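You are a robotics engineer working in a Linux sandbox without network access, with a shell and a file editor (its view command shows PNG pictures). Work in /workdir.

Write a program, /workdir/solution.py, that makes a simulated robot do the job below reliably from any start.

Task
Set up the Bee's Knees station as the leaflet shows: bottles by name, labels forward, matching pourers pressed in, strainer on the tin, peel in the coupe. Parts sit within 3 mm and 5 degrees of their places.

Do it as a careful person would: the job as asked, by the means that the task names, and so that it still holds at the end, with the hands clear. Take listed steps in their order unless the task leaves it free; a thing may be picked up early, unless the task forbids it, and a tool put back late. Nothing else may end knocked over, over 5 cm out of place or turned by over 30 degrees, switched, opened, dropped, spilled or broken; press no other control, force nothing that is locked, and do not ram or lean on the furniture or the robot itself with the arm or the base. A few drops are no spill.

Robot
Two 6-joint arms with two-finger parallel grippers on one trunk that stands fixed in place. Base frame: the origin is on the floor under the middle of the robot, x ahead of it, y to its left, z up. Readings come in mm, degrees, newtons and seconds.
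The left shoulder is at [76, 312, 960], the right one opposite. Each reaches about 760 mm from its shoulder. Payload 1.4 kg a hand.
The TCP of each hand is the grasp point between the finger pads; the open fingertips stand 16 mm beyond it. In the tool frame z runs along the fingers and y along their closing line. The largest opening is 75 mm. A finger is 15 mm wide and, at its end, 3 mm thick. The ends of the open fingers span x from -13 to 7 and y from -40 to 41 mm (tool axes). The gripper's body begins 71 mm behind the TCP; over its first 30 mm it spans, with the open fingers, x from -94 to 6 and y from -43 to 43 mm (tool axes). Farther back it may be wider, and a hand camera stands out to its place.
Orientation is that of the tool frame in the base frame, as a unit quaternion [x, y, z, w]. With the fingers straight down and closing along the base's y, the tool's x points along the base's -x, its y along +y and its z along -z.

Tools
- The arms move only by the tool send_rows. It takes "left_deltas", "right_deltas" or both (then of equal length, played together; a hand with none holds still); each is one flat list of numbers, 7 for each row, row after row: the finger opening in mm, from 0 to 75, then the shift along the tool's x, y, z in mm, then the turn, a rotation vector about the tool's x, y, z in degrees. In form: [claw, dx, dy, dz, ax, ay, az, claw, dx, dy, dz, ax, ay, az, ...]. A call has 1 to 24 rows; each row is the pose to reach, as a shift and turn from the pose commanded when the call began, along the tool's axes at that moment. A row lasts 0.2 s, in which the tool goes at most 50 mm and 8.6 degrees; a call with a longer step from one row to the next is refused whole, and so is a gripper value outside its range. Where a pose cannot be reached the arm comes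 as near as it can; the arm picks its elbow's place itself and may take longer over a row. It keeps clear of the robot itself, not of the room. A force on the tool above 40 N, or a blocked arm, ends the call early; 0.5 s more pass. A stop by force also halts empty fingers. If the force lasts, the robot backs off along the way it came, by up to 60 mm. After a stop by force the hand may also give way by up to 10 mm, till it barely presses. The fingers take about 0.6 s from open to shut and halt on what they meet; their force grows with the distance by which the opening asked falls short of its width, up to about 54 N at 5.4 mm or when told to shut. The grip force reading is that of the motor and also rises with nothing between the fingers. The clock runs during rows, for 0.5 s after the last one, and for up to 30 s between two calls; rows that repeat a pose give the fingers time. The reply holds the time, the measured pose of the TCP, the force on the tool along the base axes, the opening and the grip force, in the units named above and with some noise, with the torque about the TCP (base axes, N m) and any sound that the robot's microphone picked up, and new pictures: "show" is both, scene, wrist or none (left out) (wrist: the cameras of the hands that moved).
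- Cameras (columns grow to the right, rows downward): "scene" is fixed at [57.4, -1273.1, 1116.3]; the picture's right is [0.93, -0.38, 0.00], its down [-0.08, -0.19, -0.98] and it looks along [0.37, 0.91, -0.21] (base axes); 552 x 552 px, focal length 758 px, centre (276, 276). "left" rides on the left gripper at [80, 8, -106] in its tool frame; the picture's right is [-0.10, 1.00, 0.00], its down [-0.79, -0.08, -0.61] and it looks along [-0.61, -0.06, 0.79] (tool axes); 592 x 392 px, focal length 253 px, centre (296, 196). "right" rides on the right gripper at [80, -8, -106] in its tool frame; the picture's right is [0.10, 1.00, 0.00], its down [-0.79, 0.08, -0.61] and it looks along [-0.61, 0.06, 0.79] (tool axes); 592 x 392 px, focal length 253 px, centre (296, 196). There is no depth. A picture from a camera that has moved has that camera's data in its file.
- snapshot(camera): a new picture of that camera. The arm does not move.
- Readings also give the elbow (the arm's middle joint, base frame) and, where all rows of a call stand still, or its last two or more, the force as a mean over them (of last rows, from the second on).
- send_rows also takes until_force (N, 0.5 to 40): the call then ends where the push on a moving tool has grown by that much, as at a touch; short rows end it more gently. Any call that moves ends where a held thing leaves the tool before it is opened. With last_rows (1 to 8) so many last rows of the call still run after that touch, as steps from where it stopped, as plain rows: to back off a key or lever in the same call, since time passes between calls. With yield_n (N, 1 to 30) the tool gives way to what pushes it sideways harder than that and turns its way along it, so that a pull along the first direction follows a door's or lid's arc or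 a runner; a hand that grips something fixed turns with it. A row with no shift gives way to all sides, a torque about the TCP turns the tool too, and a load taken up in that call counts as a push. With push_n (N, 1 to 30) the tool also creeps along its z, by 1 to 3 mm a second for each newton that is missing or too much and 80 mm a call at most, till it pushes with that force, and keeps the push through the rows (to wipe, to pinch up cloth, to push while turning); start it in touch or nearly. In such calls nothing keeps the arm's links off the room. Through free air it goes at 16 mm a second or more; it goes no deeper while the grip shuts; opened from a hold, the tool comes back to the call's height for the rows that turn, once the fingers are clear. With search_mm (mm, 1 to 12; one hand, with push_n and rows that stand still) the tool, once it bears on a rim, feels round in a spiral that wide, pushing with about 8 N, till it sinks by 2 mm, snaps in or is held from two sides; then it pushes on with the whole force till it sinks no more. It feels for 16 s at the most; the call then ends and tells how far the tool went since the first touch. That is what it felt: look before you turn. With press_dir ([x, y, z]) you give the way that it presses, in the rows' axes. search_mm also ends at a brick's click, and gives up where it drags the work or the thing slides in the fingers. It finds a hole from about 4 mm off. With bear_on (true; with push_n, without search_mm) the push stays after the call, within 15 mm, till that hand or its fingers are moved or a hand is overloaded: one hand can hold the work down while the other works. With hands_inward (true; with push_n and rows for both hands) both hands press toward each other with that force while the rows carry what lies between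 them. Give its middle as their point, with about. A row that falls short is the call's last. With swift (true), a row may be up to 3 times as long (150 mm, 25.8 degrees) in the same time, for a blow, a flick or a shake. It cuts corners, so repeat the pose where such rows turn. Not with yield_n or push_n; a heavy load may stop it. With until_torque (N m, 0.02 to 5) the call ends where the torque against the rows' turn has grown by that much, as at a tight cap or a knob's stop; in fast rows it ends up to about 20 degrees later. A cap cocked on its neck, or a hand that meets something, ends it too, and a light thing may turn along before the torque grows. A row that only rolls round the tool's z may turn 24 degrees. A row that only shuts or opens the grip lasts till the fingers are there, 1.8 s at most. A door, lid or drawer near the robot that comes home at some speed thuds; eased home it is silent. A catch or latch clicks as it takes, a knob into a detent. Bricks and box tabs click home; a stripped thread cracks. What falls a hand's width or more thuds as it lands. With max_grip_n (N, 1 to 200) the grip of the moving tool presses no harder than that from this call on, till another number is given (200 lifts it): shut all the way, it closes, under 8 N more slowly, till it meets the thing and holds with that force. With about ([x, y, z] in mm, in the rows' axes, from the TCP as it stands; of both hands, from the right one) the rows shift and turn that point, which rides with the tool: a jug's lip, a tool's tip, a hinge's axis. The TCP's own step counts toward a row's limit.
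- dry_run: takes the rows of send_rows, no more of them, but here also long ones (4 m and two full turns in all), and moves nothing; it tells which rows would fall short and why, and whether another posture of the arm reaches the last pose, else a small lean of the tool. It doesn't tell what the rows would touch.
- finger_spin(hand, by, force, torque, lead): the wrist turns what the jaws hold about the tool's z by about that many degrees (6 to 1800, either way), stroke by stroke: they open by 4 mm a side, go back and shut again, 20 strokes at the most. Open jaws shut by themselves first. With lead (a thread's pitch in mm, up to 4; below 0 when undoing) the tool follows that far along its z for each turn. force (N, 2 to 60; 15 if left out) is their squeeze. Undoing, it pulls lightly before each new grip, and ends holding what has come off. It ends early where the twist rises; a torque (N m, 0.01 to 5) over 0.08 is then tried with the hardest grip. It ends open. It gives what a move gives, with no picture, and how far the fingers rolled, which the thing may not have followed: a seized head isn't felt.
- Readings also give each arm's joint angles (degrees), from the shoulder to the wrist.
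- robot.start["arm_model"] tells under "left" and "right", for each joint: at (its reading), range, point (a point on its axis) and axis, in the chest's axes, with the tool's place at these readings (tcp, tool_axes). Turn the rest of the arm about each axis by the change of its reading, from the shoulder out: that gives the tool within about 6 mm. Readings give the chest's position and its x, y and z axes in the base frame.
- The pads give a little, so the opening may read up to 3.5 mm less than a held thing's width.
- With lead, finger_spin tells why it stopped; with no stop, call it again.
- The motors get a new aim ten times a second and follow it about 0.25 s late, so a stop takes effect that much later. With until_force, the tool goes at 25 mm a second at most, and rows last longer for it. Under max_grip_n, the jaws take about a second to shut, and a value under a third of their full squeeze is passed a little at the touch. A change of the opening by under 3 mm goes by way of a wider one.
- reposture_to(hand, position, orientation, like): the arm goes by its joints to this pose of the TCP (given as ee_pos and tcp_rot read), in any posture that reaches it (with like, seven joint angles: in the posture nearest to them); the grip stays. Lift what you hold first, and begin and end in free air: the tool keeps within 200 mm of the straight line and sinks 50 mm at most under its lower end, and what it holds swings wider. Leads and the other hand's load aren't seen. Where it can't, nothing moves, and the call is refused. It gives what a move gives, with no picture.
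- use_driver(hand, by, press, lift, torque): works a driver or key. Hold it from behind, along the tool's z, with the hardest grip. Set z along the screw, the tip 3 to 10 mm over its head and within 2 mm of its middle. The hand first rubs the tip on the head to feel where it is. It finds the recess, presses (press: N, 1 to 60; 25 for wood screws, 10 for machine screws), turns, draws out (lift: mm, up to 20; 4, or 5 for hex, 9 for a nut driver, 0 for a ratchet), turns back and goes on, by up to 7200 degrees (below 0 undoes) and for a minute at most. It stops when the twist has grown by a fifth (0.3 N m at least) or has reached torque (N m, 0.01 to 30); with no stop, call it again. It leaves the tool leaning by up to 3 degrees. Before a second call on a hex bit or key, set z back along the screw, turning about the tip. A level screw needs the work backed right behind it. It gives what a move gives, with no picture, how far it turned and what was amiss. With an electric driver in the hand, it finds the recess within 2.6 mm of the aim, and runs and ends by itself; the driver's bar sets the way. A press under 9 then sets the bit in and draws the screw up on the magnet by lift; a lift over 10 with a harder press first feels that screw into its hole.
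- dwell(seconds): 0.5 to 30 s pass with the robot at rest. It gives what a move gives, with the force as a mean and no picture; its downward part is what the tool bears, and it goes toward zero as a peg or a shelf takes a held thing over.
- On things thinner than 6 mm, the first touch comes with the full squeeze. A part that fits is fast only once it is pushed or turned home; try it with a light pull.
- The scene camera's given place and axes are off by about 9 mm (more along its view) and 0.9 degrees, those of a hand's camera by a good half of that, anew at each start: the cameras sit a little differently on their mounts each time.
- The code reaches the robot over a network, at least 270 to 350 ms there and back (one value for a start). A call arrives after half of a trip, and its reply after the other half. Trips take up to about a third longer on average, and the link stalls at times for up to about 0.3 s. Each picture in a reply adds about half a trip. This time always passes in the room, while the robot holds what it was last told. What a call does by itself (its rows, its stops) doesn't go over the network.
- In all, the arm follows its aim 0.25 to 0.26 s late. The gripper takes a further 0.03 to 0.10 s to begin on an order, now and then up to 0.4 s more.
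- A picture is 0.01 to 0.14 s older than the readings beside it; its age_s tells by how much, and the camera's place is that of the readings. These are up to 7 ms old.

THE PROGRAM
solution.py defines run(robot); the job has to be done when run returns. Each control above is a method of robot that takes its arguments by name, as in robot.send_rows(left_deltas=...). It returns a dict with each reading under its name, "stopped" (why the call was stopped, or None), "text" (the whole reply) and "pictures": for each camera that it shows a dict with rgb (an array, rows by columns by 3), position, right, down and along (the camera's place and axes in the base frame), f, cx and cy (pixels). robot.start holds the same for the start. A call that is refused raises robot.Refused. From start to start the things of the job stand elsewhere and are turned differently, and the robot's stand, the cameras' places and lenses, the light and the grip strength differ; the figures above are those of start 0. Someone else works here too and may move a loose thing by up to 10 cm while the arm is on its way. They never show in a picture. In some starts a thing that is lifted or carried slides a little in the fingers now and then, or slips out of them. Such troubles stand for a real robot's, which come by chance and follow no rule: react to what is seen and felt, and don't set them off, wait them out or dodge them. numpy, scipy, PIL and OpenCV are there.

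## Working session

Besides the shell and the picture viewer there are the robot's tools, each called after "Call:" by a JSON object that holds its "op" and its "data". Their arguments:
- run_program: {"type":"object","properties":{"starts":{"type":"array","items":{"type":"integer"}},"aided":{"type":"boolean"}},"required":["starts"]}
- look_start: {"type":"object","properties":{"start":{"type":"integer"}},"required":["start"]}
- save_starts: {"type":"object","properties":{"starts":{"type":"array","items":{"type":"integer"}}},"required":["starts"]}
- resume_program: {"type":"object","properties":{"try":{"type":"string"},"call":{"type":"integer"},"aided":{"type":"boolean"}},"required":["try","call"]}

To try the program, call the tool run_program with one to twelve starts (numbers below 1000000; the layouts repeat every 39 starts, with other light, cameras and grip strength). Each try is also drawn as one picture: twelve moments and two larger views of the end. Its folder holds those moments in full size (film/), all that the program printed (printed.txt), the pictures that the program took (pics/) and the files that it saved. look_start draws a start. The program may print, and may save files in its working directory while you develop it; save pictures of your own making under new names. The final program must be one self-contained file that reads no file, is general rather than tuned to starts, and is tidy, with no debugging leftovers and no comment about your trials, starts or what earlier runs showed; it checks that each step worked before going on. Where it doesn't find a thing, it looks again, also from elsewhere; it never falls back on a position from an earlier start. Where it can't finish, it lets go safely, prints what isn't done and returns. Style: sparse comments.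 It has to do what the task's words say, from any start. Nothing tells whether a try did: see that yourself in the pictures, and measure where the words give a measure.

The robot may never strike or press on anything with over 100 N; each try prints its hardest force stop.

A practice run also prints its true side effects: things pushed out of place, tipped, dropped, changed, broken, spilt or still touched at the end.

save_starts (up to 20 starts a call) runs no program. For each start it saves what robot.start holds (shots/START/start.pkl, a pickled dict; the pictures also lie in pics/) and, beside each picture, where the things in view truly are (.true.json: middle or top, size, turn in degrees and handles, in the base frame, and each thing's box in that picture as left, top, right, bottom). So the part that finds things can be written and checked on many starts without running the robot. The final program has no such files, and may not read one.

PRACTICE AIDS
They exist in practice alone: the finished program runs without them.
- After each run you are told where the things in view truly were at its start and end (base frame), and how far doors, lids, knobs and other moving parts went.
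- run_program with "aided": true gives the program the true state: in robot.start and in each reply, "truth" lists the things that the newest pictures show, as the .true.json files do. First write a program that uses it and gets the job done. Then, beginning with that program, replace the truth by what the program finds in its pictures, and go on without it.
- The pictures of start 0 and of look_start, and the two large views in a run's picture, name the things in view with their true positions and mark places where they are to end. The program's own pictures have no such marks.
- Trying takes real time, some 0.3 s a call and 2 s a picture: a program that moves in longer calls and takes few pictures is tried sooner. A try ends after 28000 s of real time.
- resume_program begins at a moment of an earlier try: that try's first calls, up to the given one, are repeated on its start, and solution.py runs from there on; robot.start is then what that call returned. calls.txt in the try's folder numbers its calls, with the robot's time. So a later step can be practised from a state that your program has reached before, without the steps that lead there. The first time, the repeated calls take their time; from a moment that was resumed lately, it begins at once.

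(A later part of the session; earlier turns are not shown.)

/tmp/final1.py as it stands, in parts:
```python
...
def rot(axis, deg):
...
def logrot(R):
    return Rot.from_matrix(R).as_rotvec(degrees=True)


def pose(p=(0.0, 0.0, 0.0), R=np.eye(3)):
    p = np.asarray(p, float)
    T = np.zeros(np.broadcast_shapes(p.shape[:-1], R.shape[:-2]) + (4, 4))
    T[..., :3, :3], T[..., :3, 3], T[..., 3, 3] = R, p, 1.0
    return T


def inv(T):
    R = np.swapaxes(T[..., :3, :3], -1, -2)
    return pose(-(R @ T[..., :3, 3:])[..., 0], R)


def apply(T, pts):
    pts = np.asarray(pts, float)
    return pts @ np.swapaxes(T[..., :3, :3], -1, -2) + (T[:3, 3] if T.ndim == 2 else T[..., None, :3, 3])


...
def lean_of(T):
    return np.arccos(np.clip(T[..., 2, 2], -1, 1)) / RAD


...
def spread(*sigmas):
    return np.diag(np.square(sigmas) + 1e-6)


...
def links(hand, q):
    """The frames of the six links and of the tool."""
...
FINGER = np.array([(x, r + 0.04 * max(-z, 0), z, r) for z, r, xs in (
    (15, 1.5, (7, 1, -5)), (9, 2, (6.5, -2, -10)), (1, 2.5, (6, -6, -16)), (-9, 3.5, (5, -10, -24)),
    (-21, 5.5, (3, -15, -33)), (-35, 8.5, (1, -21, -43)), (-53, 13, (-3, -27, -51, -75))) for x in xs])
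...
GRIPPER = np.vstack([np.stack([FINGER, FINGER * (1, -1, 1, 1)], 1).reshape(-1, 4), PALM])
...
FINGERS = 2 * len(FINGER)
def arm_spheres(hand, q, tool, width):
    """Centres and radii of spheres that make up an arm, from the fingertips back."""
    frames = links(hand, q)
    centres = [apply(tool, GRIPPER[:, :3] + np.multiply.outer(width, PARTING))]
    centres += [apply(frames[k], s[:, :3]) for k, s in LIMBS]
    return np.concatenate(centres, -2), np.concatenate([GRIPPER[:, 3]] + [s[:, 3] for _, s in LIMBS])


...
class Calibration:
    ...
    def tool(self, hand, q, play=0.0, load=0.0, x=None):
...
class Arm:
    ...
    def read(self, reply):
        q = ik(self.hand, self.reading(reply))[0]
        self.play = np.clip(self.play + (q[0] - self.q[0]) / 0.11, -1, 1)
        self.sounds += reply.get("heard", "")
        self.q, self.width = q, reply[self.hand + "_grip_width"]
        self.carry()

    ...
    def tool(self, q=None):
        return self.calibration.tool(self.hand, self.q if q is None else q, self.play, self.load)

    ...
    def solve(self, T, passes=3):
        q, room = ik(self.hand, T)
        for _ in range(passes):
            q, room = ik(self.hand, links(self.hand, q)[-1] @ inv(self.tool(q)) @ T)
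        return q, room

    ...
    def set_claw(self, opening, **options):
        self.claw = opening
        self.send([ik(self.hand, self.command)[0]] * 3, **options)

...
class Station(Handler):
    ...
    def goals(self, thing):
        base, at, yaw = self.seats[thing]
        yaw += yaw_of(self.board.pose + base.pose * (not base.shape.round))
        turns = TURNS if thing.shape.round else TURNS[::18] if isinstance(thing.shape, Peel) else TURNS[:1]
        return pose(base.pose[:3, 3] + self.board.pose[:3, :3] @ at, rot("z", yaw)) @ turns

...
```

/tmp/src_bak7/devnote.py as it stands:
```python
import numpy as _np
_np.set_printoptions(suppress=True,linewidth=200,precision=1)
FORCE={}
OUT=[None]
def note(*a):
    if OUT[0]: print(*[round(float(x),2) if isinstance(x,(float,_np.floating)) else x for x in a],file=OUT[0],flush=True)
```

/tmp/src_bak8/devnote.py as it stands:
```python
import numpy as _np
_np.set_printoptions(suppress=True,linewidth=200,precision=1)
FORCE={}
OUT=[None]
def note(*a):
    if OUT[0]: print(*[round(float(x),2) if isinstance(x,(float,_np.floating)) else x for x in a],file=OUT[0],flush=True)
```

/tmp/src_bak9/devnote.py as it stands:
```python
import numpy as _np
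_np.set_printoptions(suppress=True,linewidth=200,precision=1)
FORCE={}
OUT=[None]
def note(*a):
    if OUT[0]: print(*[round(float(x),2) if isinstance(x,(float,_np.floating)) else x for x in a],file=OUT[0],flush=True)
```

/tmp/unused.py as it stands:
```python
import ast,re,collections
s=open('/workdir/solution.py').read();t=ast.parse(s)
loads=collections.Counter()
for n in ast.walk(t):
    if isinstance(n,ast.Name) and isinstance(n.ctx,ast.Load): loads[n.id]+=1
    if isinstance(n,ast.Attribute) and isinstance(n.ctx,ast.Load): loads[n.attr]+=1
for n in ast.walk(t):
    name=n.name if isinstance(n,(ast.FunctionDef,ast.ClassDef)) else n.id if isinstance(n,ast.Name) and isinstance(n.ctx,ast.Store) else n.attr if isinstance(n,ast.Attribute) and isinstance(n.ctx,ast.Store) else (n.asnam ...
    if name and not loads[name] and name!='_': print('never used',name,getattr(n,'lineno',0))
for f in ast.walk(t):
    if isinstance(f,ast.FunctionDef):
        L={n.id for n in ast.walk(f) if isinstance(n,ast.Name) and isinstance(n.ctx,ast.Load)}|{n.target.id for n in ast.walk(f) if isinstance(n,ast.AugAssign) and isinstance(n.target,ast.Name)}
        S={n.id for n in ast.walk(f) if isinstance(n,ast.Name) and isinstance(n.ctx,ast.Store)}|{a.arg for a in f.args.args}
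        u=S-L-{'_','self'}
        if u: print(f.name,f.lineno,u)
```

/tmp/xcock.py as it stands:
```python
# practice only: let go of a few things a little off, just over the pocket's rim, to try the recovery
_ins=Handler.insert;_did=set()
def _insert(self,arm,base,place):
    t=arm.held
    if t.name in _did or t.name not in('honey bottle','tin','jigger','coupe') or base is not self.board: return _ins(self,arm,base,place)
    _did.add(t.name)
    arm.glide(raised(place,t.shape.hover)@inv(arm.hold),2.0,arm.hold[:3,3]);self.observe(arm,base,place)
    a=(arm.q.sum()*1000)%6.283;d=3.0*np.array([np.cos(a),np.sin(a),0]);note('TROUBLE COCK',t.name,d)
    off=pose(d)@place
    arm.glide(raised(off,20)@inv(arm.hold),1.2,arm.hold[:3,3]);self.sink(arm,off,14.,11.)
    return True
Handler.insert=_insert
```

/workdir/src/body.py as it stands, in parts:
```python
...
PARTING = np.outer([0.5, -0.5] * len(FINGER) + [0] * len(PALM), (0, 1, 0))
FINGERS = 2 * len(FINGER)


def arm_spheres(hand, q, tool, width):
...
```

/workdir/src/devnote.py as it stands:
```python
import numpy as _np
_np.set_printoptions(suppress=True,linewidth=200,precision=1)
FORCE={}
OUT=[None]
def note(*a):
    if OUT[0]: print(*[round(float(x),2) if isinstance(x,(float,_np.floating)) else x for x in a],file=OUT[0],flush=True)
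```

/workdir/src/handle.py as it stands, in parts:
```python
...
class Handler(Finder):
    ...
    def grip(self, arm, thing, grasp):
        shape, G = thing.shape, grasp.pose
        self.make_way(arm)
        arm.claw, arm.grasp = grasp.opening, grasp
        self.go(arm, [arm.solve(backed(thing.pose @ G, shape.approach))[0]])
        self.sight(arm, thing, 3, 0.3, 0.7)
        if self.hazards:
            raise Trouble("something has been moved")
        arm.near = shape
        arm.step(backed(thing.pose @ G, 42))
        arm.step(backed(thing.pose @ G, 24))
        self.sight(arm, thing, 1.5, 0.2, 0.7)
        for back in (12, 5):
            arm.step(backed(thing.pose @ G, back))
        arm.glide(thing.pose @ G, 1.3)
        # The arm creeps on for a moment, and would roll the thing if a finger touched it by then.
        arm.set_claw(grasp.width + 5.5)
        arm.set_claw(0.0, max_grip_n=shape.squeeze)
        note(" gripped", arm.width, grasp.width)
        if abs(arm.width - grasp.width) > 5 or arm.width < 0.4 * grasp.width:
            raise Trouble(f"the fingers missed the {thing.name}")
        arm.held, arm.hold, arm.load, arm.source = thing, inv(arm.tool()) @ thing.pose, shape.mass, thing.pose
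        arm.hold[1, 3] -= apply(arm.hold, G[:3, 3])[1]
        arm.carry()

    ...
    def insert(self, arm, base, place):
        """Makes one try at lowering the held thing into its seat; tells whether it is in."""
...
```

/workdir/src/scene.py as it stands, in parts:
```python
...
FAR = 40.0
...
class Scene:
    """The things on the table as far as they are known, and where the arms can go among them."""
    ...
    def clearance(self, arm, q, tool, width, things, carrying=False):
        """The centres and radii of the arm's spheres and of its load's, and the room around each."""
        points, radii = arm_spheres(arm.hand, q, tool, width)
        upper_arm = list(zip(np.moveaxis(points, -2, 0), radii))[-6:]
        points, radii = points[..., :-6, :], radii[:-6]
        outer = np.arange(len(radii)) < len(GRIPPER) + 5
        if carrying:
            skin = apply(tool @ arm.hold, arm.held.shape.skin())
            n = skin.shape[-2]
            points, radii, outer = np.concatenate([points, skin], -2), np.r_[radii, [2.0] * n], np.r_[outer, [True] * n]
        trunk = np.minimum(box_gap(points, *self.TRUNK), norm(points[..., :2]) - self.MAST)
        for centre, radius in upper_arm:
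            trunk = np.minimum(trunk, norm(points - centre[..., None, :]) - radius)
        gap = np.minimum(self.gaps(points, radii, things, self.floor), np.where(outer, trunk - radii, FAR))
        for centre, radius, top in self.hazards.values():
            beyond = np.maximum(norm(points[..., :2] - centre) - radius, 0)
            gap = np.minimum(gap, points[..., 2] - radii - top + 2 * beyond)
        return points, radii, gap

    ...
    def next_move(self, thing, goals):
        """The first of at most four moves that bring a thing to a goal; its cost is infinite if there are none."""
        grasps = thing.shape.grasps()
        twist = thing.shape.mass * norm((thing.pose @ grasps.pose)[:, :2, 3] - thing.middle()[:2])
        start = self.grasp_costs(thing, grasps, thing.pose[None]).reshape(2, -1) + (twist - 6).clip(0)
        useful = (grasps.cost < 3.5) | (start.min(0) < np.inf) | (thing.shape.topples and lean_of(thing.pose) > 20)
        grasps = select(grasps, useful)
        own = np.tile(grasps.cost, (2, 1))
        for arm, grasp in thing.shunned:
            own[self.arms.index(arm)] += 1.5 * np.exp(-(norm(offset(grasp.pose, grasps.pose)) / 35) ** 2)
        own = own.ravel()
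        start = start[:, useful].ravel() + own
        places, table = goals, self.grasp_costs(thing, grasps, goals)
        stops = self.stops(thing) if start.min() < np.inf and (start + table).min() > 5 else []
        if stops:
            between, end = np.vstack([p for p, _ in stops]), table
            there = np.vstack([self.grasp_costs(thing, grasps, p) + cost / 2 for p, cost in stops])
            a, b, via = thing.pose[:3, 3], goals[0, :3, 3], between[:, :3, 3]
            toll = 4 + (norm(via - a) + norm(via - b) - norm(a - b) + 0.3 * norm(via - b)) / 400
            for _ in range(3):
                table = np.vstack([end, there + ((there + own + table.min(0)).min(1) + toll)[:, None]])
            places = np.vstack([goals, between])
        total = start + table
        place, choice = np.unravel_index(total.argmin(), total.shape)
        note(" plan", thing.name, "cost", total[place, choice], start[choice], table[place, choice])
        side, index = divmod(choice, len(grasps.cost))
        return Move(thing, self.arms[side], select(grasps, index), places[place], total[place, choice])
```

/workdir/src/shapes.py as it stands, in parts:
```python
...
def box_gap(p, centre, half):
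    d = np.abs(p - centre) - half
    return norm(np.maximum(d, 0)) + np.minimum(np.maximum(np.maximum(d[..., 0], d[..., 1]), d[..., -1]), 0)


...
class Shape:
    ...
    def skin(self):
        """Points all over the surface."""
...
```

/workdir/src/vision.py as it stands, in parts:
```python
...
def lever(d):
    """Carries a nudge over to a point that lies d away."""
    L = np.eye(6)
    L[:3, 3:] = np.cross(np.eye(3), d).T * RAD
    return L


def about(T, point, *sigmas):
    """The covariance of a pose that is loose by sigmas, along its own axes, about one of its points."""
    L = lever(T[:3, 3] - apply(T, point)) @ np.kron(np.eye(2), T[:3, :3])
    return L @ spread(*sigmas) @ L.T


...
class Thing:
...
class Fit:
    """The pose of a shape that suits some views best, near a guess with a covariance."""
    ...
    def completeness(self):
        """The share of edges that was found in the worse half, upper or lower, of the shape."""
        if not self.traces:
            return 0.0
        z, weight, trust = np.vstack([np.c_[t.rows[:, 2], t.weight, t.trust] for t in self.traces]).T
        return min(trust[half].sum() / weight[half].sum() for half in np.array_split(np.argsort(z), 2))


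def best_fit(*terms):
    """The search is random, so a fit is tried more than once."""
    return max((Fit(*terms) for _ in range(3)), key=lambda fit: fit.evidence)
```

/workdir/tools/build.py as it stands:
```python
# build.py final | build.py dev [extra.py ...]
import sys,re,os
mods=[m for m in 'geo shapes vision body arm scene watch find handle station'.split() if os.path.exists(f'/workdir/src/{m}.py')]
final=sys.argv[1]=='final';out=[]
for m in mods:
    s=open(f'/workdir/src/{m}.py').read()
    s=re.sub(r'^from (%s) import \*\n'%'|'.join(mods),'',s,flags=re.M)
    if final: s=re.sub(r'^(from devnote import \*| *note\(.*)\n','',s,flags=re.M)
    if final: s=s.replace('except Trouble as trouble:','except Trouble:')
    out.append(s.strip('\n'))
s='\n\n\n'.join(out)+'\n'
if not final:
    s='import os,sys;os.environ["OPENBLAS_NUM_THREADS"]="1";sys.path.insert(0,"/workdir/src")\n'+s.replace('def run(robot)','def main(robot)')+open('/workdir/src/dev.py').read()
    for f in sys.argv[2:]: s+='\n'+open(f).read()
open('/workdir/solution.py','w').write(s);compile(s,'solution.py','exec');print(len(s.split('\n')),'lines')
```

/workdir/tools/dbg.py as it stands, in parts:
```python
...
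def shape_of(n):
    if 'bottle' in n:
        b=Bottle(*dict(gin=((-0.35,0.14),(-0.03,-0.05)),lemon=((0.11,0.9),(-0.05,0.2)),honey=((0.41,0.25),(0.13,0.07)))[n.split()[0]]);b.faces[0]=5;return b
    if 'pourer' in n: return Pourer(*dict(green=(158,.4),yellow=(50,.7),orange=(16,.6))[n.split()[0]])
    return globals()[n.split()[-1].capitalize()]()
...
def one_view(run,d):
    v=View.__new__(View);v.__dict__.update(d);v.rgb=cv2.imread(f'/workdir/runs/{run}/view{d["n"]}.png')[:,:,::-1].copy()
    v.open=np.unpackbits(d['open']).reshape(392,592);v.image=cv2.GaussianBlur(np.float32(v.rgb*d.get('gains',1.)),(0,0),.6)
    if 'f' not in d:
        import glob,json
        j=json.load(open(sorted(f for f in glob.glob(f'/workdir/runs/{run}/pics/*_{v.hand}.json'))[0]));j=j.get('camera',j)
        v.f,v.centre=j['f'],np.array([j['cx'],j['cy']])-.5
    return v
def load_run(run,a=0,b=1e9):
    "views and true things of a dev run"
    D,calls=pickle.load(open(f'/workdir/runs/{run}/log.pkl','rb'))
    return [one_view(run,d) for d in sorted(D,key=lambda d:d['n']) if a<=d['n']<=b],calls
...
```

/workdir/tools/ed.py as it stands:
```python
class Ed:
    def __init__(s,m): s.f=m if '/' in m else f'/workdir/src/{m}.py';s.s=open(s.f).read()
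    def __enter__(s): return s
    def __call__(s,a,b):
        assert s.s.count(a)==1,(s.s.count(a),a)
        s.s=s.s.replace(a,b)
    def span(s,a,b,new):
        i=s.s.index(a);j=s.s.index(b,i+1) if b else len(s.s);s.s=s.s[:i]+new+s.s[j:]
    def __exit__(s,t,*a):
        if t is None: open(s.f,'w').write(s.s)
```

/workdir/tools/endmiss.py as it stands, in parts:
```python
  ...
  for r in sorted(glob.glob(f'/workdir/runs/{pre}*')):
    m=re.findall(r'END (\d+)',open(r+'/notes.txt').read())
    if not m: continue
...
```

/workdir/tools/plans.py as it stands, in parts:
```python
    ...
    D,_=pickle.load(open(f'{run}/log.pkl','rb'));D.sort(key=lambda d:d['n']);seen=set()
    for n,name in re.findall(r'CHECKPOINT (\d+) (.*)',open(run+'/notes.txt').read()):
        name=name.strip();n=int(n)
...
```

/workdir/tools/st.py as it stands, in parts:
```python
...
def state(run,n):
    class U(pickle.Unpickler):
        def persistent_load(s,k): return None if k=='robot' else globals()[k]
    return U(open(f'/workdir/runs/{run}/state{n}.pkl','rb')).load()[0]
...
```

```bash
cd /workdir; cat > /tmp/a10.py <<'E'
import sys;sys.path.insert(0,'/workdir/tools')
from st import *
SH={}
def sh(n):
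    if n not in SH: SH[n]=shape_of(n)
    return SH[n]
out=[];t0=time.time()
runs=sorted(glob.glob('/workdir/runs/047*')+glob.glob('/workdir/runs/042*')+glob.glob('/workdir/runs/035*'))[int(sys.argv[1])::2]
for run in runs:
    run=run.split('/')[-1]
    D,calls=pickle.load(open(f'/workdir/runs/{run}/log.pkl','rb'));D.sort(key=lambda d:d['n'])
    for k,d in enumerate(D):
        i=int(d['hand']=='right');name=d['held'][i]
        if not name: continue
        ds=[d]
        while k-len(ds)>=0 and D[k-len(ds)]['held'][i]==name and D[k-len(ds)]['hand']!=d['hand']: ds.append(D[k-len(ds)])
        vs=[one_view(run,x) for x in ds];T=d['est'][name];tool=d['tools'][i];shape=sh(name)
        if len(vs)==1: vs[0].cov=np.zeros((6,6))
        others=[Thing(n,sh(n),P) for n,P in d['est'].items() if n!=name]
        pt=apply(inv(T),tool[:3,3]);cov=about(T,pt,1.5,1.5,1.5,*shape.wobble*(1 if len(vs)>1 else .3),.7*(not shape.round))
        def wide(T):
            L=lever(T[:3,3]-tool[:3,3])@np.kron(np.eye(2),tool[:3,:3]);return 3*cov+L@spread(5,0,5,0,7,0)@L.T
        f=max((best_fit(shape,T,c,vs,others) for c in (cov,wide(T))),key=lambda f:f.evidence)
        if f.quality>.31: continue
        pad=tool@pose([0,0,8]);A=np.array([-60,-45,-30,-15,15,30,45,60.])
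        fs=[Fit(shape,S,wide(S),vs,others) for S in pad@pose(R=rot('y',A))@inv(pad)@T]
        g=max(fs,key=lambda f:f.evidence);ang=logrot(tool[:3,:3].T@g.pose[:3,:3]@T[:3,:3].T@tool[:3,:3])[1]
        out.append((g.evidence/(f.evidence+3),run,d['n'],name,len(vs),round(f.quality,2),round(f.evidence),round(g.quality,2),round(g.evidence),round(g.completeness(),2),round(ang)))
pickle.dump(out,open(f'/tmp/a10_{sys.argv[1]}.pkl','wb'));print(len(out),time.time()-t0)
E
python /tmp/a10.py 0 & python /tmp/a10.py 1; wait; python - <<'E'
import pickle
o=sorted(pickle.load(open('/tmp/a10_0.pkl','rb'))+pickle.load(open('/tmp/a10_1.pkl','rb')),reverse=True)
for x in o[:34]: print(round(x[0],2),*x[1:])
E
```

```text
23 95.62893581390381
18 96.59535813331604
2.22 035_start0 144 gin bottle 1 0.25 9 0.21 27 0.12 -51
1.56 047_start1020 1746 jigger 1 0.25 9 0.33 19 0.22 -20
1.54 047_start1014 154 gin bottle 1 0.31 11 0.14 22 0.14 -49
1.39 047_start1020 1872 jigger 1 0.09 5 0.22 11 0.18 -61
1.28 035_start12 579 honey bottle 1 0.28 7 0.22 13 0.19 -42
1.23 042_start74 415 honey bottle 1 0.26 11 0.13 17 0.12 -49
1.2 047_start1020 1865 jigger 4 0.13 23 0.22 32 0.19 -48
1.15 047_start1016 224 lemon bottle 1 0.29 20 0.37 27 0.35 -5
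1.12 047_start1020 1766 jigger 4 0.17 27 0.25 33 0.2 -56
1.08 047_start1014 1399 jigger 1 0.23 14 0.28 18 0.26 -20
1.07 047_start1020 1788 jigger 4 0.15 26 0.21 31 0.19 -56
1.06 042_start75 1286 peel 1 0.31 14 0.47 18 0.33 6
1.05 047_start1014 1402 jigger 1 0.23 14 0.25 18 0.21 -21
1.01 047_start1020 1808 jigger 4 0.13 27 0.15 30 0.15 44
1.0 047_start1020 1828 jigger 4 0.14 26 0.2 29 0.2 -60
0.99 035_start10 1197 coupe 4 0.31 84 0.32 86 0.3 1
0.98 047_start1026 1563 coupe 4 0.29 60 0.29 62 0.26 0
0.98 047_start1014 1635 peel 4 0.28 33 0.28 35 0.18 -2
0.97 042_start71 1360 peel 4 0.3 38 0.3 40 0.26 15
0.97 047_start1026 154 gin bottle 1 0.31 9 0.19 12 0.18 -52
0.97 042_start74 1296 coupe 4 0.3 79 0.3 80 0.28 0
0.96 047_start1020 1970 jigger 1 0.27 13 0.26 15 0.25 -14
0.96 042_start74 1336 coupe 4 0.3 73 0.31 73 0.3 -1
0.94 042_start72 1281 peel 4 0.31 37 0.35 37 0.25 3
0.94 035_start10 1383 peel 4 0.31 33 0.31 34 0.17 6
0.94 042_start77 1265 peel 4 0.29 37 0.29 37 0.25 -2
0.93 035_start12 254 gin bottle 1 0.26 7 0.23 9 0.17 -29
0.93 035_start8 1309 peel 3 0.31 30 0.26 31 0.24 -30
0.93 035_start12 203 gin bottle 1 0.19 7 0.17 9 0.17 -47
0.92 042_start76 1350 peel 4 0.28 39 0.29 38 0.18 -4
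0.91 035_start9 1400 peel 4 0.28 33 0.27 33 0.17 -2
0.9 047_start1023 1551 peel 4 0.31 29 0.31 29 0.16 3
0.88 035_start21 149 gin bottle 1 0.29 9 0.21 11 0.19 -28
0.87 035_start18 1373 peel 4 0.28 29 0.28 28 0.12 -2
```

```bash
cd /workdir; python - <<'E'
import sys;sys.path.insert(0,'tools')
from ed import *
with Ed('handle') as e:
    e("""        arm.set_claw(0.0, max_grip_n=shape.squeeze)
""","""        lying = shape.topples and lean_of(thing.pose) > 45
        arm.set_claw(0.0, max_grip_n=max(shape.squeeze, 30) if lying else shape.squeeze)
""")
with Ed('body') as e:
    e("""FINGERS = 2 * len(FINGER)
""","""FINGERS = 2 * len(FINGER)
TRUNK_MARGINS = np.repeat([0, 6, 0, -np.inf], [FINGERS, 16, 13, 5])
""")
with Ed('scene') as e:
    e("""        points, radii = points[..., :-6, :], radii[:-6]
        outer = np.arange(len(radii)) < len(GRIPPER) + 5
""","""        points, radii, margins = points[..., :-6, :], radii[:-6], TRUNK_MARGINS
""")
    e("""            n = skin.shape[-2]
            points, radii, outer = np.concatenate([points, skin], -2), np.r_[radii, [2.0] * n], np.r_[outer, [True] * n]
""","""            points, n = np.concatenate([points, skin], -2), skin.shape[-2]
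            radii, margins = np.r_[radii, [2.0] * n], np.r_[margins, [0.0] * n]
""")
    e("np.where(outer, trunk - radii, FAR))","trunk - radii - margins)")
    e("""        for arm, grasp in thing.shunned:
            own[self.arms.index(arm)] += 1.5 * np.exp(""","""        for count, (arm, grasp) in enumerate(thing.shunned, 1):
            own[self.arms.index(arm)] += 1.5 * count * np.exp(""")
E
cat > /tmp/a11.py <<'E'
import sys;sys.path.insert(0,'/workdir/tools')
from st import *
import scene,re
print(len(GRIPPER)+10,len(TRUNK_MARGINS))
seen=set();new=TRUNK_MARGINS;old=np.where(new>0,0,new)
for run in sorted(glob.glob('/workdir/runs/03[3-5]*')+glob.glob('/workdir/runs/042*'))[::-1]:
    lay=int(run.split('start')[-1])%39
    if lay in seen: continue
    seen.add(lay);o=[]
    for n,name in re.findall(r'CHECKPOINT (\d+) (.*)',open(run+'/notes.txt').read()):
        s=state(run.split('/')[-1],int(n));t=s.things[name]
        if min(t.pose[0,3],s.goals(t)[0,0,3])>340: continue
        c=[]
        for m in (old,new):
            scene.TRUNK_MARGINS=m;c.append(round(s.next_move(t,s.goals(t)).cost,1))
        if abs(c[0]-c[1])>.25: o.append((name,*c))
    if o: print(lay,str(o).replace('np.float64',''))
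print(len(seen))
E
time python /tmp/a11.py
```

```text
78 78
30
real	0m51.490s
user	0m48.759s
sys	0m1.004s
```

```bash
cd /workdir; cat > /tmp/a12.py <<'E'
import sys;sys.path.insert(0,'/workdir/tools')
from st import *
import scene,re
new=TRUNK_MARGINS
for run in ('035_start9','047_start1023','033_start14','034_start8','032_start3','035_start10','032_start15','034_start35'):
    for n,name in re.findall(r'CHECKPOINT (\d+) (.*)',open('/workdir/runs/'+run+'/notes.txt').read()):
        if name!='yellow pourer': continue
        s=state(run,int(n));t=s.things[name];o=[]
        for a in s.arms: a.held=None
        if not hasattr(s,'hazards'): continue
        for m in (0,6,10,14):
            scene.TRUNK_MARGINS=np.where(new>0,m,new);mv=s.next_move(t,s.goals(t));h=mv.arm.hand
            q=mv.arm.solve(t.pose@mv.grasp.pose)[0]
            g=[(box_gap(P,*Scene.TRUNK)-r)[44:60].min() for P,r in (arm_spheres(h,q,T,30.) for T in (links(h,q)[-1],mv.arm.tool(q)))]
            o.append(f'{m}: cost {mv.cost:.1f} read {g[0]:.0f} true {g[1]:.0f}')
        print(run,t.pose[:2,3].round(),o)
E
python /tmp/a12.py
```

```text
035_start9 [ 206. -207.] ['0: cost 3.4 read 22 true 13', '6: cost 3.4 read 22 true 13', '10: cost 3.7 read 22 true 13', '14: cost 7.6 read 44 true 40']
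047_start1023 [ 205. -206.] ['0: cost 4.7 read 21 true 11', '6: cost 4.7 read 21 true 11', '10: cost 7.6 read 43 true 38', '14: cost 7.6 read 43 true 38']
033_start14 [ 298. -270.] ['0: cost 2.5 read 50 true 60', '6: cost 2.5 read 50 true 60', '10: cost 2.5 read 50 true 60', '14: cost 2.5 read 50 true 60']
034_start8 [ 231. -257.] ['0: cost 3.1 read 30 true 27', '6: cost 3.1 read 30 true 27', '10: cost 3.2 read 30 true 27', '14: cost 3.4 read 30 true 27']
032_start3 [ 225. -225.] ['0: cost 4.0 read 20 true 16', '6: cost 4.3 read 20 true 16', '10: cost 7.8 read 50 true 49', '14: cost 7.8 read 50 true 49']
035_start10 [ 291. -249.] ['0: cost 2.5 read 51 true 51', '6: cost 2.5 read 51 true 51', '10: cost 2.5 read 51 true 51', '14: cost 2.5 read 51 true 51']
032_start15 [ 455. -226.] ['0: cost 1.5 read 198 true 202', '6: cost 1.5 read 198 true 202', '10: cost 1.5 read 198 true 202', '14: cost 1.5 read 198 true 202']
034_start35 [ 311. -338.] ['0: cost 1.5 read 79 true 73', '6: cost 1.5 read 79 true 73', '10: cost 1.5 read 79 true 73', '14: cost 1.5 read 79 true 73']
```

```bash
cd /workdir; cat > /tmp/a13.py <<'E'
import sys;sys.path.insert(0,'/workdir/tools')
from st import *
import scene,re
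new=TRUNK_MARGINS
for run,name,k in (('035_start9','yellow pourer',526),('047_start1023','yellow pourer',524),('047_start1020','jigger',1504)):
    n=max(int(n) for n,nm in re.findall(r'CHECKPOINT (\d+) (.*)',open('/workdir/runs/'+run+'/notes.txt').read()) if int(n)<k)
    s=state(run,n);t=s.things[name];v=load_run(run,k-10,k)[0][-1];t.pose=v.est[name]
    for m in (0,6,10,14):
        scene.TRUNK_MARGINS=np.where(new>0,m,new);mv=s.next_move(t,s.goals(t));h=mv.arm.hand
        q=mv.arm.solve(t.pose@mv.grasp.pose)[0]
        g=[(box_gap(P,*Scene.TRUNK)-r)[44:60].min() for P,r in (arm_spheres(h,q,T,30.) for T in (links(h,q)[-1],mv.arm.tool(q)))]
        print(run,f'{m}: cost {mv.cost:.1f} read {g[0]:.0f} true {g[1]:.0f}',h,q.round(),links(h,q)[-1][:3,3].round())
E
python /tmp/a13.py
```

```text
035_start9 0: cost 5.2 read 21 true 12 left [-67.  59.  62.  42. -40. -70.] [ 199. -228.  799.]
035_start9 6: cost 5.2 read 21 true 12 left [-67.  59.  62.  42. -40. -70.] [ 199. -228.  799.]
035_start9 10: cost 7.8 read 42 true 37 right [ 24.  11. 146.  26.  -1. -25.] [ 206. -218.  778.]
035_start9 14: cost 7.8 read 42 true 37 right [ 24.  11. 146.  26.  -1. -25.] [ 206. -218.  778.]
047_start1023 0: cost 5.1 read 20 true 11 left [-67.  59.  63.  41. -40. -69.] [ 199. -228.  799.]
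047_start1023 6: cost 5.1 read 20 true 11 left [-67.  59.  63.  41. -40. -69.] [ 199. -228.  799.]
047_start1023 10: cost 7.8 read 43 true 38 right [ 24.  12. 146.  26.  -1. -25.] [ 208. -218.  778.]
047_start1023 14: cost 7.8 read 43 true 38 right [ 24.  12. 146.  26.  -1. -25.] [ 208. -218.  778.]
047_start1020 0: cost 2.6 read 5 true 13 left [-73.  54.  83.  59.  30. -95.] [292. -40. 786.]
047_start1020 6: cost 11.8 read 148 true 142 right [ 43.  31. 114.  12.  -4. -32.] [350. -18. 783.]
047_start1020 10: cost 11.8 read 148 true 142 right [ 43.  31. 114.  12.  -4. -32.] [350. -18. 783.]
047_start1020 14: cost 11.8 read 148 true 142 right [ 43.  31. 114.  12.  -4. -32.] [350. -18. 783.]
```

```bash
cd /workdir; sed "s/('honey bottle','tin','jigger','coupe')/('jigger',)/" /tmp/xcock.py > /tmp/xcock2.py; echo "Station.ORDER=('jigger',)" >> /tmp/xcock2.py; python tools/build.py dev /tmp/xcock2.py
```

```text
2393 lines
```

Call:
{"op": "run_program", "data": {"starts": [1014,1016,1018,1020,1023,1026], "aided": true}}

```text
start 1014: the program ran to its end; ended at 517 s after 249 calls; force stops 0; side effects: none; picture: runs/048_start1014/film.png
truly, at the start (base frame, mm): station board middle [480.0, -45.0, 752.0], turned -90.0 degrees; gin service bottle middle [663.0, 230.0, 825.0], turned -99.0 degrees; lemon service bottle middle [571.0, 263.0, 825.0], turned 102.0 degrees; honey service bottle middle [546.0, 166.0, 825.0], turned 88.0 degrees; gold shaking tin middle [691.0, -406.0, 800.0], turned -167.0 degrees; gold strainer middle [477.0, -365.0, 746.0], turned -180.0 degrees; gold jigger middle [565.0, 383.0, 786.0], turned 145.0 degrees; service coupe middle [449.0, 294.0, 799.0], turned 175.0 degrees; lemon peel curl middle [420.0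, -489.0, 752.0], turned -67.0 degrees; green pourer middle [502.0, -263.0, 788.0], turned -85.0 degrees; yellow pourer middle [432.0, -269.0, 788.0], turned -85.0 degrees; orange pourer middle [572.0, -257.0, 788.0], turned -85.0 degrees; sugar lump middle [430.0, 593.0, 752.0], turned -75.0 degrees; sugar lump middle [430.0, 627.0, 752.0], turned -105.0 degrees; sugar dish middle [430.0, 610.0, 744.0], turned -90.0 degrees; peel dish middle [421.0, -488.0, 744.0], turned -87.0 degrees
truly, at the end (base frame, mm): station board middle [480.0, -45.0, 752.0], turned -90.0 degrees; gin service bottle middle [663.0, 230.0, 825.0], turned -99.0 degrees; lemon service bottle middle [571.0, 263.0, 825.0], turned 102.0 degrees; honey service bottle middle [546.0, 166.0, 825.0], turned 88.0 degrees; gold shaking tin middle [691.0, -406.0, 800.0], turned -167.0 degrees; gold strainer middle [477.0, -365.0, 746.0], turned -180.0 degrees; gold jigger middle [430.0, -45.0, 795.0], turned 106.0 degrees; service coupe middle [449.0, 294.0, 799.0], turned 175.0 degrees; lemon peel curl middle [420.0, -489.0, 752.0], turned -67.0 degrees; green pourer middle [502.0, -263.0, 788.0], turned -85.0 degrees; yellow pourer middle [432.0, -269.0, 788.0], turned -85.0 degrees; orange pourer middle [572.0, -257.0, 788.0], turned -85.0 degrees; peel dish middle [421.0, -488.0, 744.0], turned -87.0 degrees
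The station is set up.
real 484 cpu 28 calls 249 pics 56

start 1016: the program ran to its end; ended at 754 s after 374 calls; force stops 0; side effects: none; picture: runs/048_start1016/film.png
truly, at the start (base frame, mm): station board middle [505.0, 0.0, 752.0], turned -90.0 degrees; gin service bottle middle [623.0, 299.0, 825.0], turned 5.0 degrees; lemon service bottle middle [514.0, 387.0, 825.0], turned -91.0 degrees; honey service bottle middle [482.0, 208.0, 825.0], turned 7.0 degrees; gold shaking tin middle [619.0, -361.0, 800.0], turned -93.0 degrees; gold strainer middle [477.0, -315.0, 746.0], turned -180.0 degrees; gold jigger middle [409.0, 237.0, 786.0], turned 82.0 degrees; service coupe middle [422.0, 327.0, 799.0], turned 88.0 degrees; lemon peel curl middle [493.0, -437.0, 752.0], turned -89.0 degrees; green pourer middle [505.0, -213.0, 788.0], turned -96.0 degrees; yellow pourer middle [370.0, -219.0, 782.0], turned 26.0 degrees; orange pourer middle [575.0, -220.0, 788.0], turned -96.0 degrees; peel dish middle [495.0, -437.0, 744.0], turned -109.0 degrees; cobbler cap middle [430.0, -730.0, 752.0], turned -90.0 degrees; pourer holder middle [505.0, -214.0, 752.0], turned -96.0 degrees; station leaflet middle [734.0, 0.0, 873.0], turned -90.0 degrees
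truly, at the end (base frame, mm): station board middle [505.0, 0.0, 752.0], turned -90.0 degrees; gin service bottle middle [623.0, 299.0, 825.0], turned 5.0 degrees; lemon service bottle middle [514.0, 387.0, 825.0], turned -91.0 degrees; honey service bottle middle [482.0, 208.0, 825.0], turned 7.0 degrees; gold shaking tin middle [619.0, -361.0, 800.0], turned -93.0 degrees; gold strainer middle [477.0, -315.0, 746.0], turned -180.0 degrees; gold jigger middle [455.0, -1.0, 795.0], turned 104.0 degrees; service coupe middle [422.0, 327.0, 799.0], turned 88.0 degrees; lemon peel curl middle [493.0, -437.0, 752.0], turned -89.0 degrees; green pourer middle [505.0, -213.0, 788.0], turned -96.0 degrees; yellow pourer middle [370.0, -219.0, 782.0], turned 26.0 degrees; orange pourer middle [575.0, -220.0, 788.0], turned -96.0 degrees; sugar lump middle [430.0, 643.0, 752.0], turned -75.0 degrees; sugar lump middle [430.0, 677.0, 752.0], turned -105.0 degrees; sugar dish middle [430.0, 660.0, 744.0], turned -90.0 degrees
The station is set up.
real 602 cpu 43 calls 374 pics 79

start 1018: the program ran to its end; ended at 954 s after 472 calls; force stops 0; side effects: none; picture: runs/048_start1018/film.png
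truly, at the start (base frame, mm): station board middle [412.0, -6.0, 752.0], turned -91.0 degrees; gin service bottle middle [520.0, 302.0, 825.0], turned 13.0 degrees; lemon service bottle middle [601.0, 407.0, 825.0], turned 120.0 degrees; honey service bottle middle [419.0, 264.0, 825.0], turned 134.0 degrees; gold shaking tin middle [518.0, -332.0, 800.0], turned -76.0 degrees; gold strainer middle [370.0, -310.0, 746.0], turned 179.0 degrees; gold jigger middle [294.0, 229.0, 786.0], turned 52.0 degrees; service coupe middle [393.0, 423.0, 799.0], turned 0.0 degrees; lemon peel curl middle [431.0, -433.0, 752.0], turned -76.0 degrees; green pourer middle [421.0, -213.0, 788.0], turned -89.0 degrees; yellow pourer middle [351.0, -213.0, 788.0], turned -89.0 degrees; orange pourer middle [491.0, -212.0, 788.0], turned -89.0 degrees; peel dish middle [433.0, -432.0, 744.0], turned -96.0 degrees; pourer holder middle [421.0, -213.0, 752.0], turned -89.0 degrees; cobbler cap middle [330.0, -730.0, 752.0], turned -90.0 degrees; cobbler tin middle [420.0, -780.0, 795.0], turned -90.0 degrees
truly, at the end (base frame, mm): station board middle [412.0, -6.0, 752.0], turned -91.0 degrees; gin service bottle middle [520.0, 302.0, 825.0], turned 13.0 degrees; lemon service bottle middle [601.0, 407.0, 825.0], turned 120.0 degrees; honey service bottle middle [419.0, 264.0, 825.0], turned 134.0 degrees; gold shaking tin middle [512.0, -398.0, 800.0], turned -78.0 degrees; gold strainer middle [370.0, -310.0, 746.0], turned 179.0 degrees; gold jigger middle [362.0, -6.0, 795.0], turned -177.0 degrees; service coupe middle [393.0, 423.0, 799.0], turned 0.0 degrees; lemon peel curl middle [431.0, -433.0, 752.0], turned -76.0 degrees; green pourer middle [421.0, -213.0, 788.0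], turned -89.0 degrees; yellow pourer middle [351.0, -213.0, 788.0], turned -89.0 degrees; orange pourer middle [491.0, -212.0, 788.0], turned -89.0 degrees; peel dish middle [433.0, -432.0, 744.0], turned -96.0 degrees; cobbler cap middle [330.0, -730.0, 752.0], turned -90.0 degrees
The station is set up.
real 846 cpu 58 calls 472 pics 98

start 1020: the program ran to its end; ended at 843 s after 429 calls; force stops 0; side effects: none; picture: runs/048_start1020/film.png
truly, at the start (base frame, mm): station board middle [439.0, -5.0, 752.0], turned -93.0 degrees; gin service bottle middle [593.0, 284.0, 825.0], turned 28.0 degrees; lemon service bottle middle [577.0, 386.0, 825.0], turned 23.0 degrees; honey service bottle middle [465.0, 199.0, 825.0], turned -120.0 degrees; gold shaking tin middle [664.0, -305.0, 800.0], turned -105.0 degrees; gold strainer middle [438.0, -311.0, 746.0], turned -177.0 degrees; gold jigger middle [357.0, 258.0, 786.0], turned 120.0 degrees; service coupe middle [382.0, 379.0, 799.0], turned 32.0 degrees; lemon peel curl middle [436.0, -430.0, 752.0], turned -75.0 degrees; green pourer middle [450.0, -209.0, 788.0], turned -90.0 degrees; yellow pourer middle [318.0, -238.0, 782.0], turned -106.0 degrees; orange pourer middle [520.0, -209.0, 788.0], turned -90.0 degrees; pourer holder middle [450.0, -210.0, 752.0], turned -90.0 degrees; station leaflet middle [657.0, -1.0, 873.0], turned -90.0 degrees; peel dish middle [438.0, -430.0, 744.0], turned -95.0 degrees
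truly, at the end (base frame, mm): station board middle [439.0, -5.0, 752.0], turned -93.0 degrees; gin service bottle middle [593.0, 284.0, 825.0], turned 28.0 degrees; lemon service bottle middle [577.0, 386.0, 825.0], turned 23.0 degrees; honey service bottle middle [465.0, 199.0, 825.0], turned -120.0 degrees; gold shaking tin middle [664.0, -305.0, 800.0], turned -105.0 degrees; gold strainer middle [438.0, -311.0, 746.0], turned -177.0 degrees; gold jigger middle [390.0, -3.0, 795.0], turned 73.0 degrees; service coupe middle [382.0, 379.0, 799.0], turned 32.0 degrees; lemon peel curl middle [436.0, -430.0, 752.0], turned -75.0 degrees; green pourer middle [450.0, -209.0, 788.0], turned -90.0 degrees; yellow pourer middle [318.0, -238.0, 782.0], turned -106.0 degrees; orange pourer middle [520.0, -209.0, 788.0], turned -90.0 degrees; sugar lump middle [380.0, 643.0, 752.0], turned -75.0 degrees; sugar lump middle [380.0, 677.0, 752.0], turned -105.0 degrees; sugar dish middle [380.0, 660.0, 744.0], turned -90.0 degrees; peel dish middle [438.0, -430.0, 744.0], turned -95.0 degrees
The station is set up.
real 756 cpu 56 calls 429 pics 88

start 1023: the program ran to its end; ended at 892 s after 456 calls; force stops 0; side effects: none; picture: runs/048_start1023/film.png
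truly, at the start (base frame, mm): station board middle [360.0, -59.0, 752.0], turned -92.0 degrees; gin service bottle middle [531.0, 286.0, 825.0], turned 66.0 degrees; lemon service bottle middle [284.0, 258.0, 825.0], turned 1.0 degrees; honey service bottle middle [394.0, 197.0, 825.0], turned -66.0 degrees; gold shaking tin middle [517.0, -418.0, 800.0], turned -89.0 degrees; gold strainer middle [368.0, -354.0, 746.0], turned 178.0 degrees; gold jigger middle [305.0, 155.0, 786.0], turned 60.0 degrees; service coupe middle [305.0, 384.0, 799.0], turned 9.0 degrees; lemon peel curl middle [384.0, -482.0, 752.0], turned -79.0 degrees; green pourer middle [350.0, -259.0, 788.0], turned -90.0 degrees; orange pourer middle [420.0, -259.0, 788.0], turned -90.0 degrees; pourer holder middle [350.0, -260.0, 752.0], turned -90.0 degrees; station leaflet middle [584.0, -50.0, 873.0], turned -90.0 degrees; peel dish middle [386.0, -481.0, 744.0], turned -99.0 degrees
truly, at the end (base frame, mm): station board middle [360.0, -59.0, 752.0], turned -92.0 degrees; gin service bottle middle [531.0, 286.0, 825.0], turned 66.0 degrees; lemon service bottle middle [284.0, 258.0, 825.0], turned 1.0 degrees; honey service bottle middle [394.0, 197.0, 825.0], turned -66.0 degrees; gold shaking tin middle [517.0, -418.0, 800.0], turned -89.0 degrees; gold strainer middle [368.0, -354.0, 746.0], turned 178.0 degrees; gold jigger middle [310.0, -57.0, 795.0], turned 70.0 degrees; service coupe middle [305.0, 384.0, 799.0], turned 9.0 degrees; lemon peel curl middle [384.0, -482.0, 752.0], turned -79.0 degrees; green pourer middle [350.0, -259.0, 788.0], turned -90.0 degrees; orange pourer middle [420.0, -259.0, 788.0], turned -90.0 degrees; peel dish middle [386.0, -481.0, 744.0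], turned -99.0 degrees; fountain finial middle [360.0, 690.0, 756.0], turned -90.0 degrees; cobbler cap middle [280.0, -780.0, 752.0], turned -90.0 degrees
The station is set up.
real 733 cpu 52 calls 456 pics 89

start 1026: the program ran to its end; ended at 429 s after 211 calls; force stops 0; side effects: none; picture: runs/048_start1026/film.png
truly, at the start (base frame, mm): station board middle [498.0, -26.0, 752.0], turned -90.0 degrees; gin service bottle middle [767.0, 213.0, 825.0], turned 71.0 degrees; lemon service bottle middle [548.0, 323.0, 825.0], turned -147.0 degrees; honey service bottle middle [570.0, 180.0, 825.0], turned -163.0 degrees; gold shaking tin middle [666.0, -437.0, 800.0], turned 153.0 degrees; gold strainer middle [474.0, -357.0, 746.0], turned 180.0 degrees; gold jigger middle [454.0, 215.0, 786.0], turned 161.0 degrees; service coupe middle [418.0, 321.0, 799.0], turned -61.0 degrees; lemon peel curl middle [481.0, -475.0, 752.0], turned -76.0 degrees; green pourer middle [489.0, -251.0, 788.0], turned -100.0 degrees; yellow pourer middle [420.0, -239.0, 788.0], turned -100.0 degrees; orange pourer middle [558.0, -263.0, 788.0], turned -100.0 degrees; peel dish middle [483.0, -475.0, 744.0], turned -96.0 degrees; pourer holder middle [489.0, -252.0, 752.0], turned -100.0 degrees; cobbler cap middle [430.0, -780.0, 752.0], turned -90.0 degrees
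truly, at the end (base frame, mm): station board middle [498.0, -26.0, 752.0], turned -90.0 degrees; gin service bottle middle [767.0, 213.0, 825.0], turned 71.0 degrees; lemon service bottle middle [548.0, 323.0, 825.0], turned -147.0 degrees; honey service bottle middle [570.0, 180.0, 825.0], turned -163.0 degrees; gold shaking tin middle [666.0, -437.0, 800.0], turned 153.0 degrees; gold strainer middle [474.0, -357.0, 746.0], turned 180.0 degrees; gold jigger middle [448.0, -27.0, 795.0], turned 46.0 degrees; service coupe middle [418.0, 321.0, 799.0], turned -61.0 degrees; lemon peel curl middle [481.0, -475.0, 752.0], turned -76.0 degrees; green pourer middle [489.0, -251.0, 788.0], turned -100.0 degrees; yellow pourer middle [420.0, -239.0, 788.0], turned -100.0 degrees; orange pourer middle [558.0, -263.0, 788.0], turned -100.0 degrees; peel dish middle [483.0, -475.0, 744.0], turned -96.0 degrees
The station is set up.
real 441 cpu 25 calls 211 pics 47
```

```bash
cd /workdir; python tools/ev.py 048 700 | sed 's/FINAL.*//'; for r in runs/048*; do grep -E "^MOVE|  slid|gripped" $r/notes.txt | sed 's/MOVE jigger//; s/ to .*//; s/  */ /g' | tr '\n' ';' | cut -c1-620; echo; done
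```

```text
1014: |ji@109 <REFIND jigger is not where it was> L30 <TROUBLE COCK jigger > 
1016: |ji@122 L45 <TROUBLE COCK jigger > <REFIND jigger is not where it was> R65 
1018: |ji@122 L30 <TROUBLE COCK jigger > <REFIND jigger is not where it was> L80 F L65 <DOUBT tin 2.64> F <REFIND tin is not where it was> 
1020: <barred right arm has no free way > <barred left arm has no free way > |ji@102 L30 <TROUBLE COCK jigger > <REFIND jigger is not where it was> L90 L65 
1023: <barred right arm has no free way > |ji@111 L30 <TROUBLE COCK jigger > <REFIND jigger is not where it was> L70 L70 L65 
1026: |ji@102 L30 <TROUBLE COCK jigger > F 
 left [-4.4 -1.6 98.5] 150.0; gripped 45.8 46.0; slid [ 0.5 0.2 -1.4 -1. 0.1 -0.3]; slid [ 0.4 -0. -1.4 -1.2 0. -0.3];

 left [-4.3 -3.6 97.7] 135.0; gripped 45.0 46.0; slid [-0.1 0.5 -2.1 0.2 0.4 0.1]; slid [ 0.5 -1.1 -1.6 0.6 0.8 0.1]; right [-6.2 -1.1 94.7] 115.0; gripped 45.8 46.0; slid [ 0.6 -0.7 -0.6 0. 0. -0. ]; slid [-0.3 0. -0.3 -0.2 0.3 -0. ];

 left [ 0. 4.7 98.5] 150.0; gripped 45.6 46.0; slid [-0.1 -0.5 -1.4 0.2 1. 0. ]; slid [-0.1 -0.9 -1.6 0.2 1.2 0.1]; left [-12. 0. 41.1] 100.0; gripped 20.9 23.0; slid [ 4.5 0.3 -2.9 0.3 -3.8 -0.1]; left [-6.3 0. 94.7] 115.0; gripped 45.6 46.0; slid [-1.7 -0.2 0.2 -0.4 1.2 -0.1]; slid [ 0.3 0.6 0.5 -0.8 1.8 -0.1];

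 left [-2.4 -4.1 98.5] 150.0; gripped 46.0 46.0; slid [-0.5 0.1 -1.1 0.5 0.8 0.2]; slid [-1. -1.2 -1.3 0.3 1. 0.2]; left [-11.8 -2.1 39. ] 90.0; gripped 19.4 23.0; slid [-1.6 -0.2 1.6 -0.1 -0.2 0. ]; left [-6.3 0. 94.7] 115.0; gripped 45.8 46.0; slid [ 1.8 0.4 -0.1 -1.3 0.1 -0.3]; slid [ 1.3 0.9 -0.8 -1.5 0.7 -0.3];

 left [-3.6 -3. 98.5] 150.0; gripped 45.5 46.0; slid [-0.4 -0.1 -1. -0.3 0.3 -0.6]; slid [-0.1 0.8 -1.6 -0.7 0.4 -0.6]; left [-10.9 0. 45. ] 110.0; gripped 19.7 23.0; slid [-0.7 -0.9 -1.8 -0. -0.1 0.2]; left [-10.9 0. 45. ] 110.0; gripped 20.0 23.0; slid [ 1.5 -0.2 -1.9 0.2 0.2 0.2]; left [-5.9 -2.1 94.7] 115.0; gripped 45.2 46.0; slid [-0.2 0. 0.1 -0.4 -0. -0.2]; slid [ 0.6 1.5 -0.6 -0.7 1. -0.1];

 left [-1.6 -4.4 98.5] 150.0; gripped 46.1 46.0; slid [-0.2 1. -1.8 0.1 0.6 -0. ]; slid [-0.6 0.3 -2.3 -0.3 0.5 0. ];
```

```bash
cd /workdir; python tools/build.py final; awk 'length>120' solution.py | head; python /tmp/unused.py 2>&1 | tail -5; grep -n "note(\|devnote\|open(" solution.py; cp solution.py /tmp/final2.py; rm -rf /tmp/src_bak10; cp -r src /tmp/src_bak10; df -h /workdir | tail -1
```

```text
2267 lines
never used run 2258
never used __call__ 283
dislike 1715 {'q'}
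dislike 1973 {'q'}
dislike 1597 {'q'}
/dev/vda        252G   22G   61G  26% /
```

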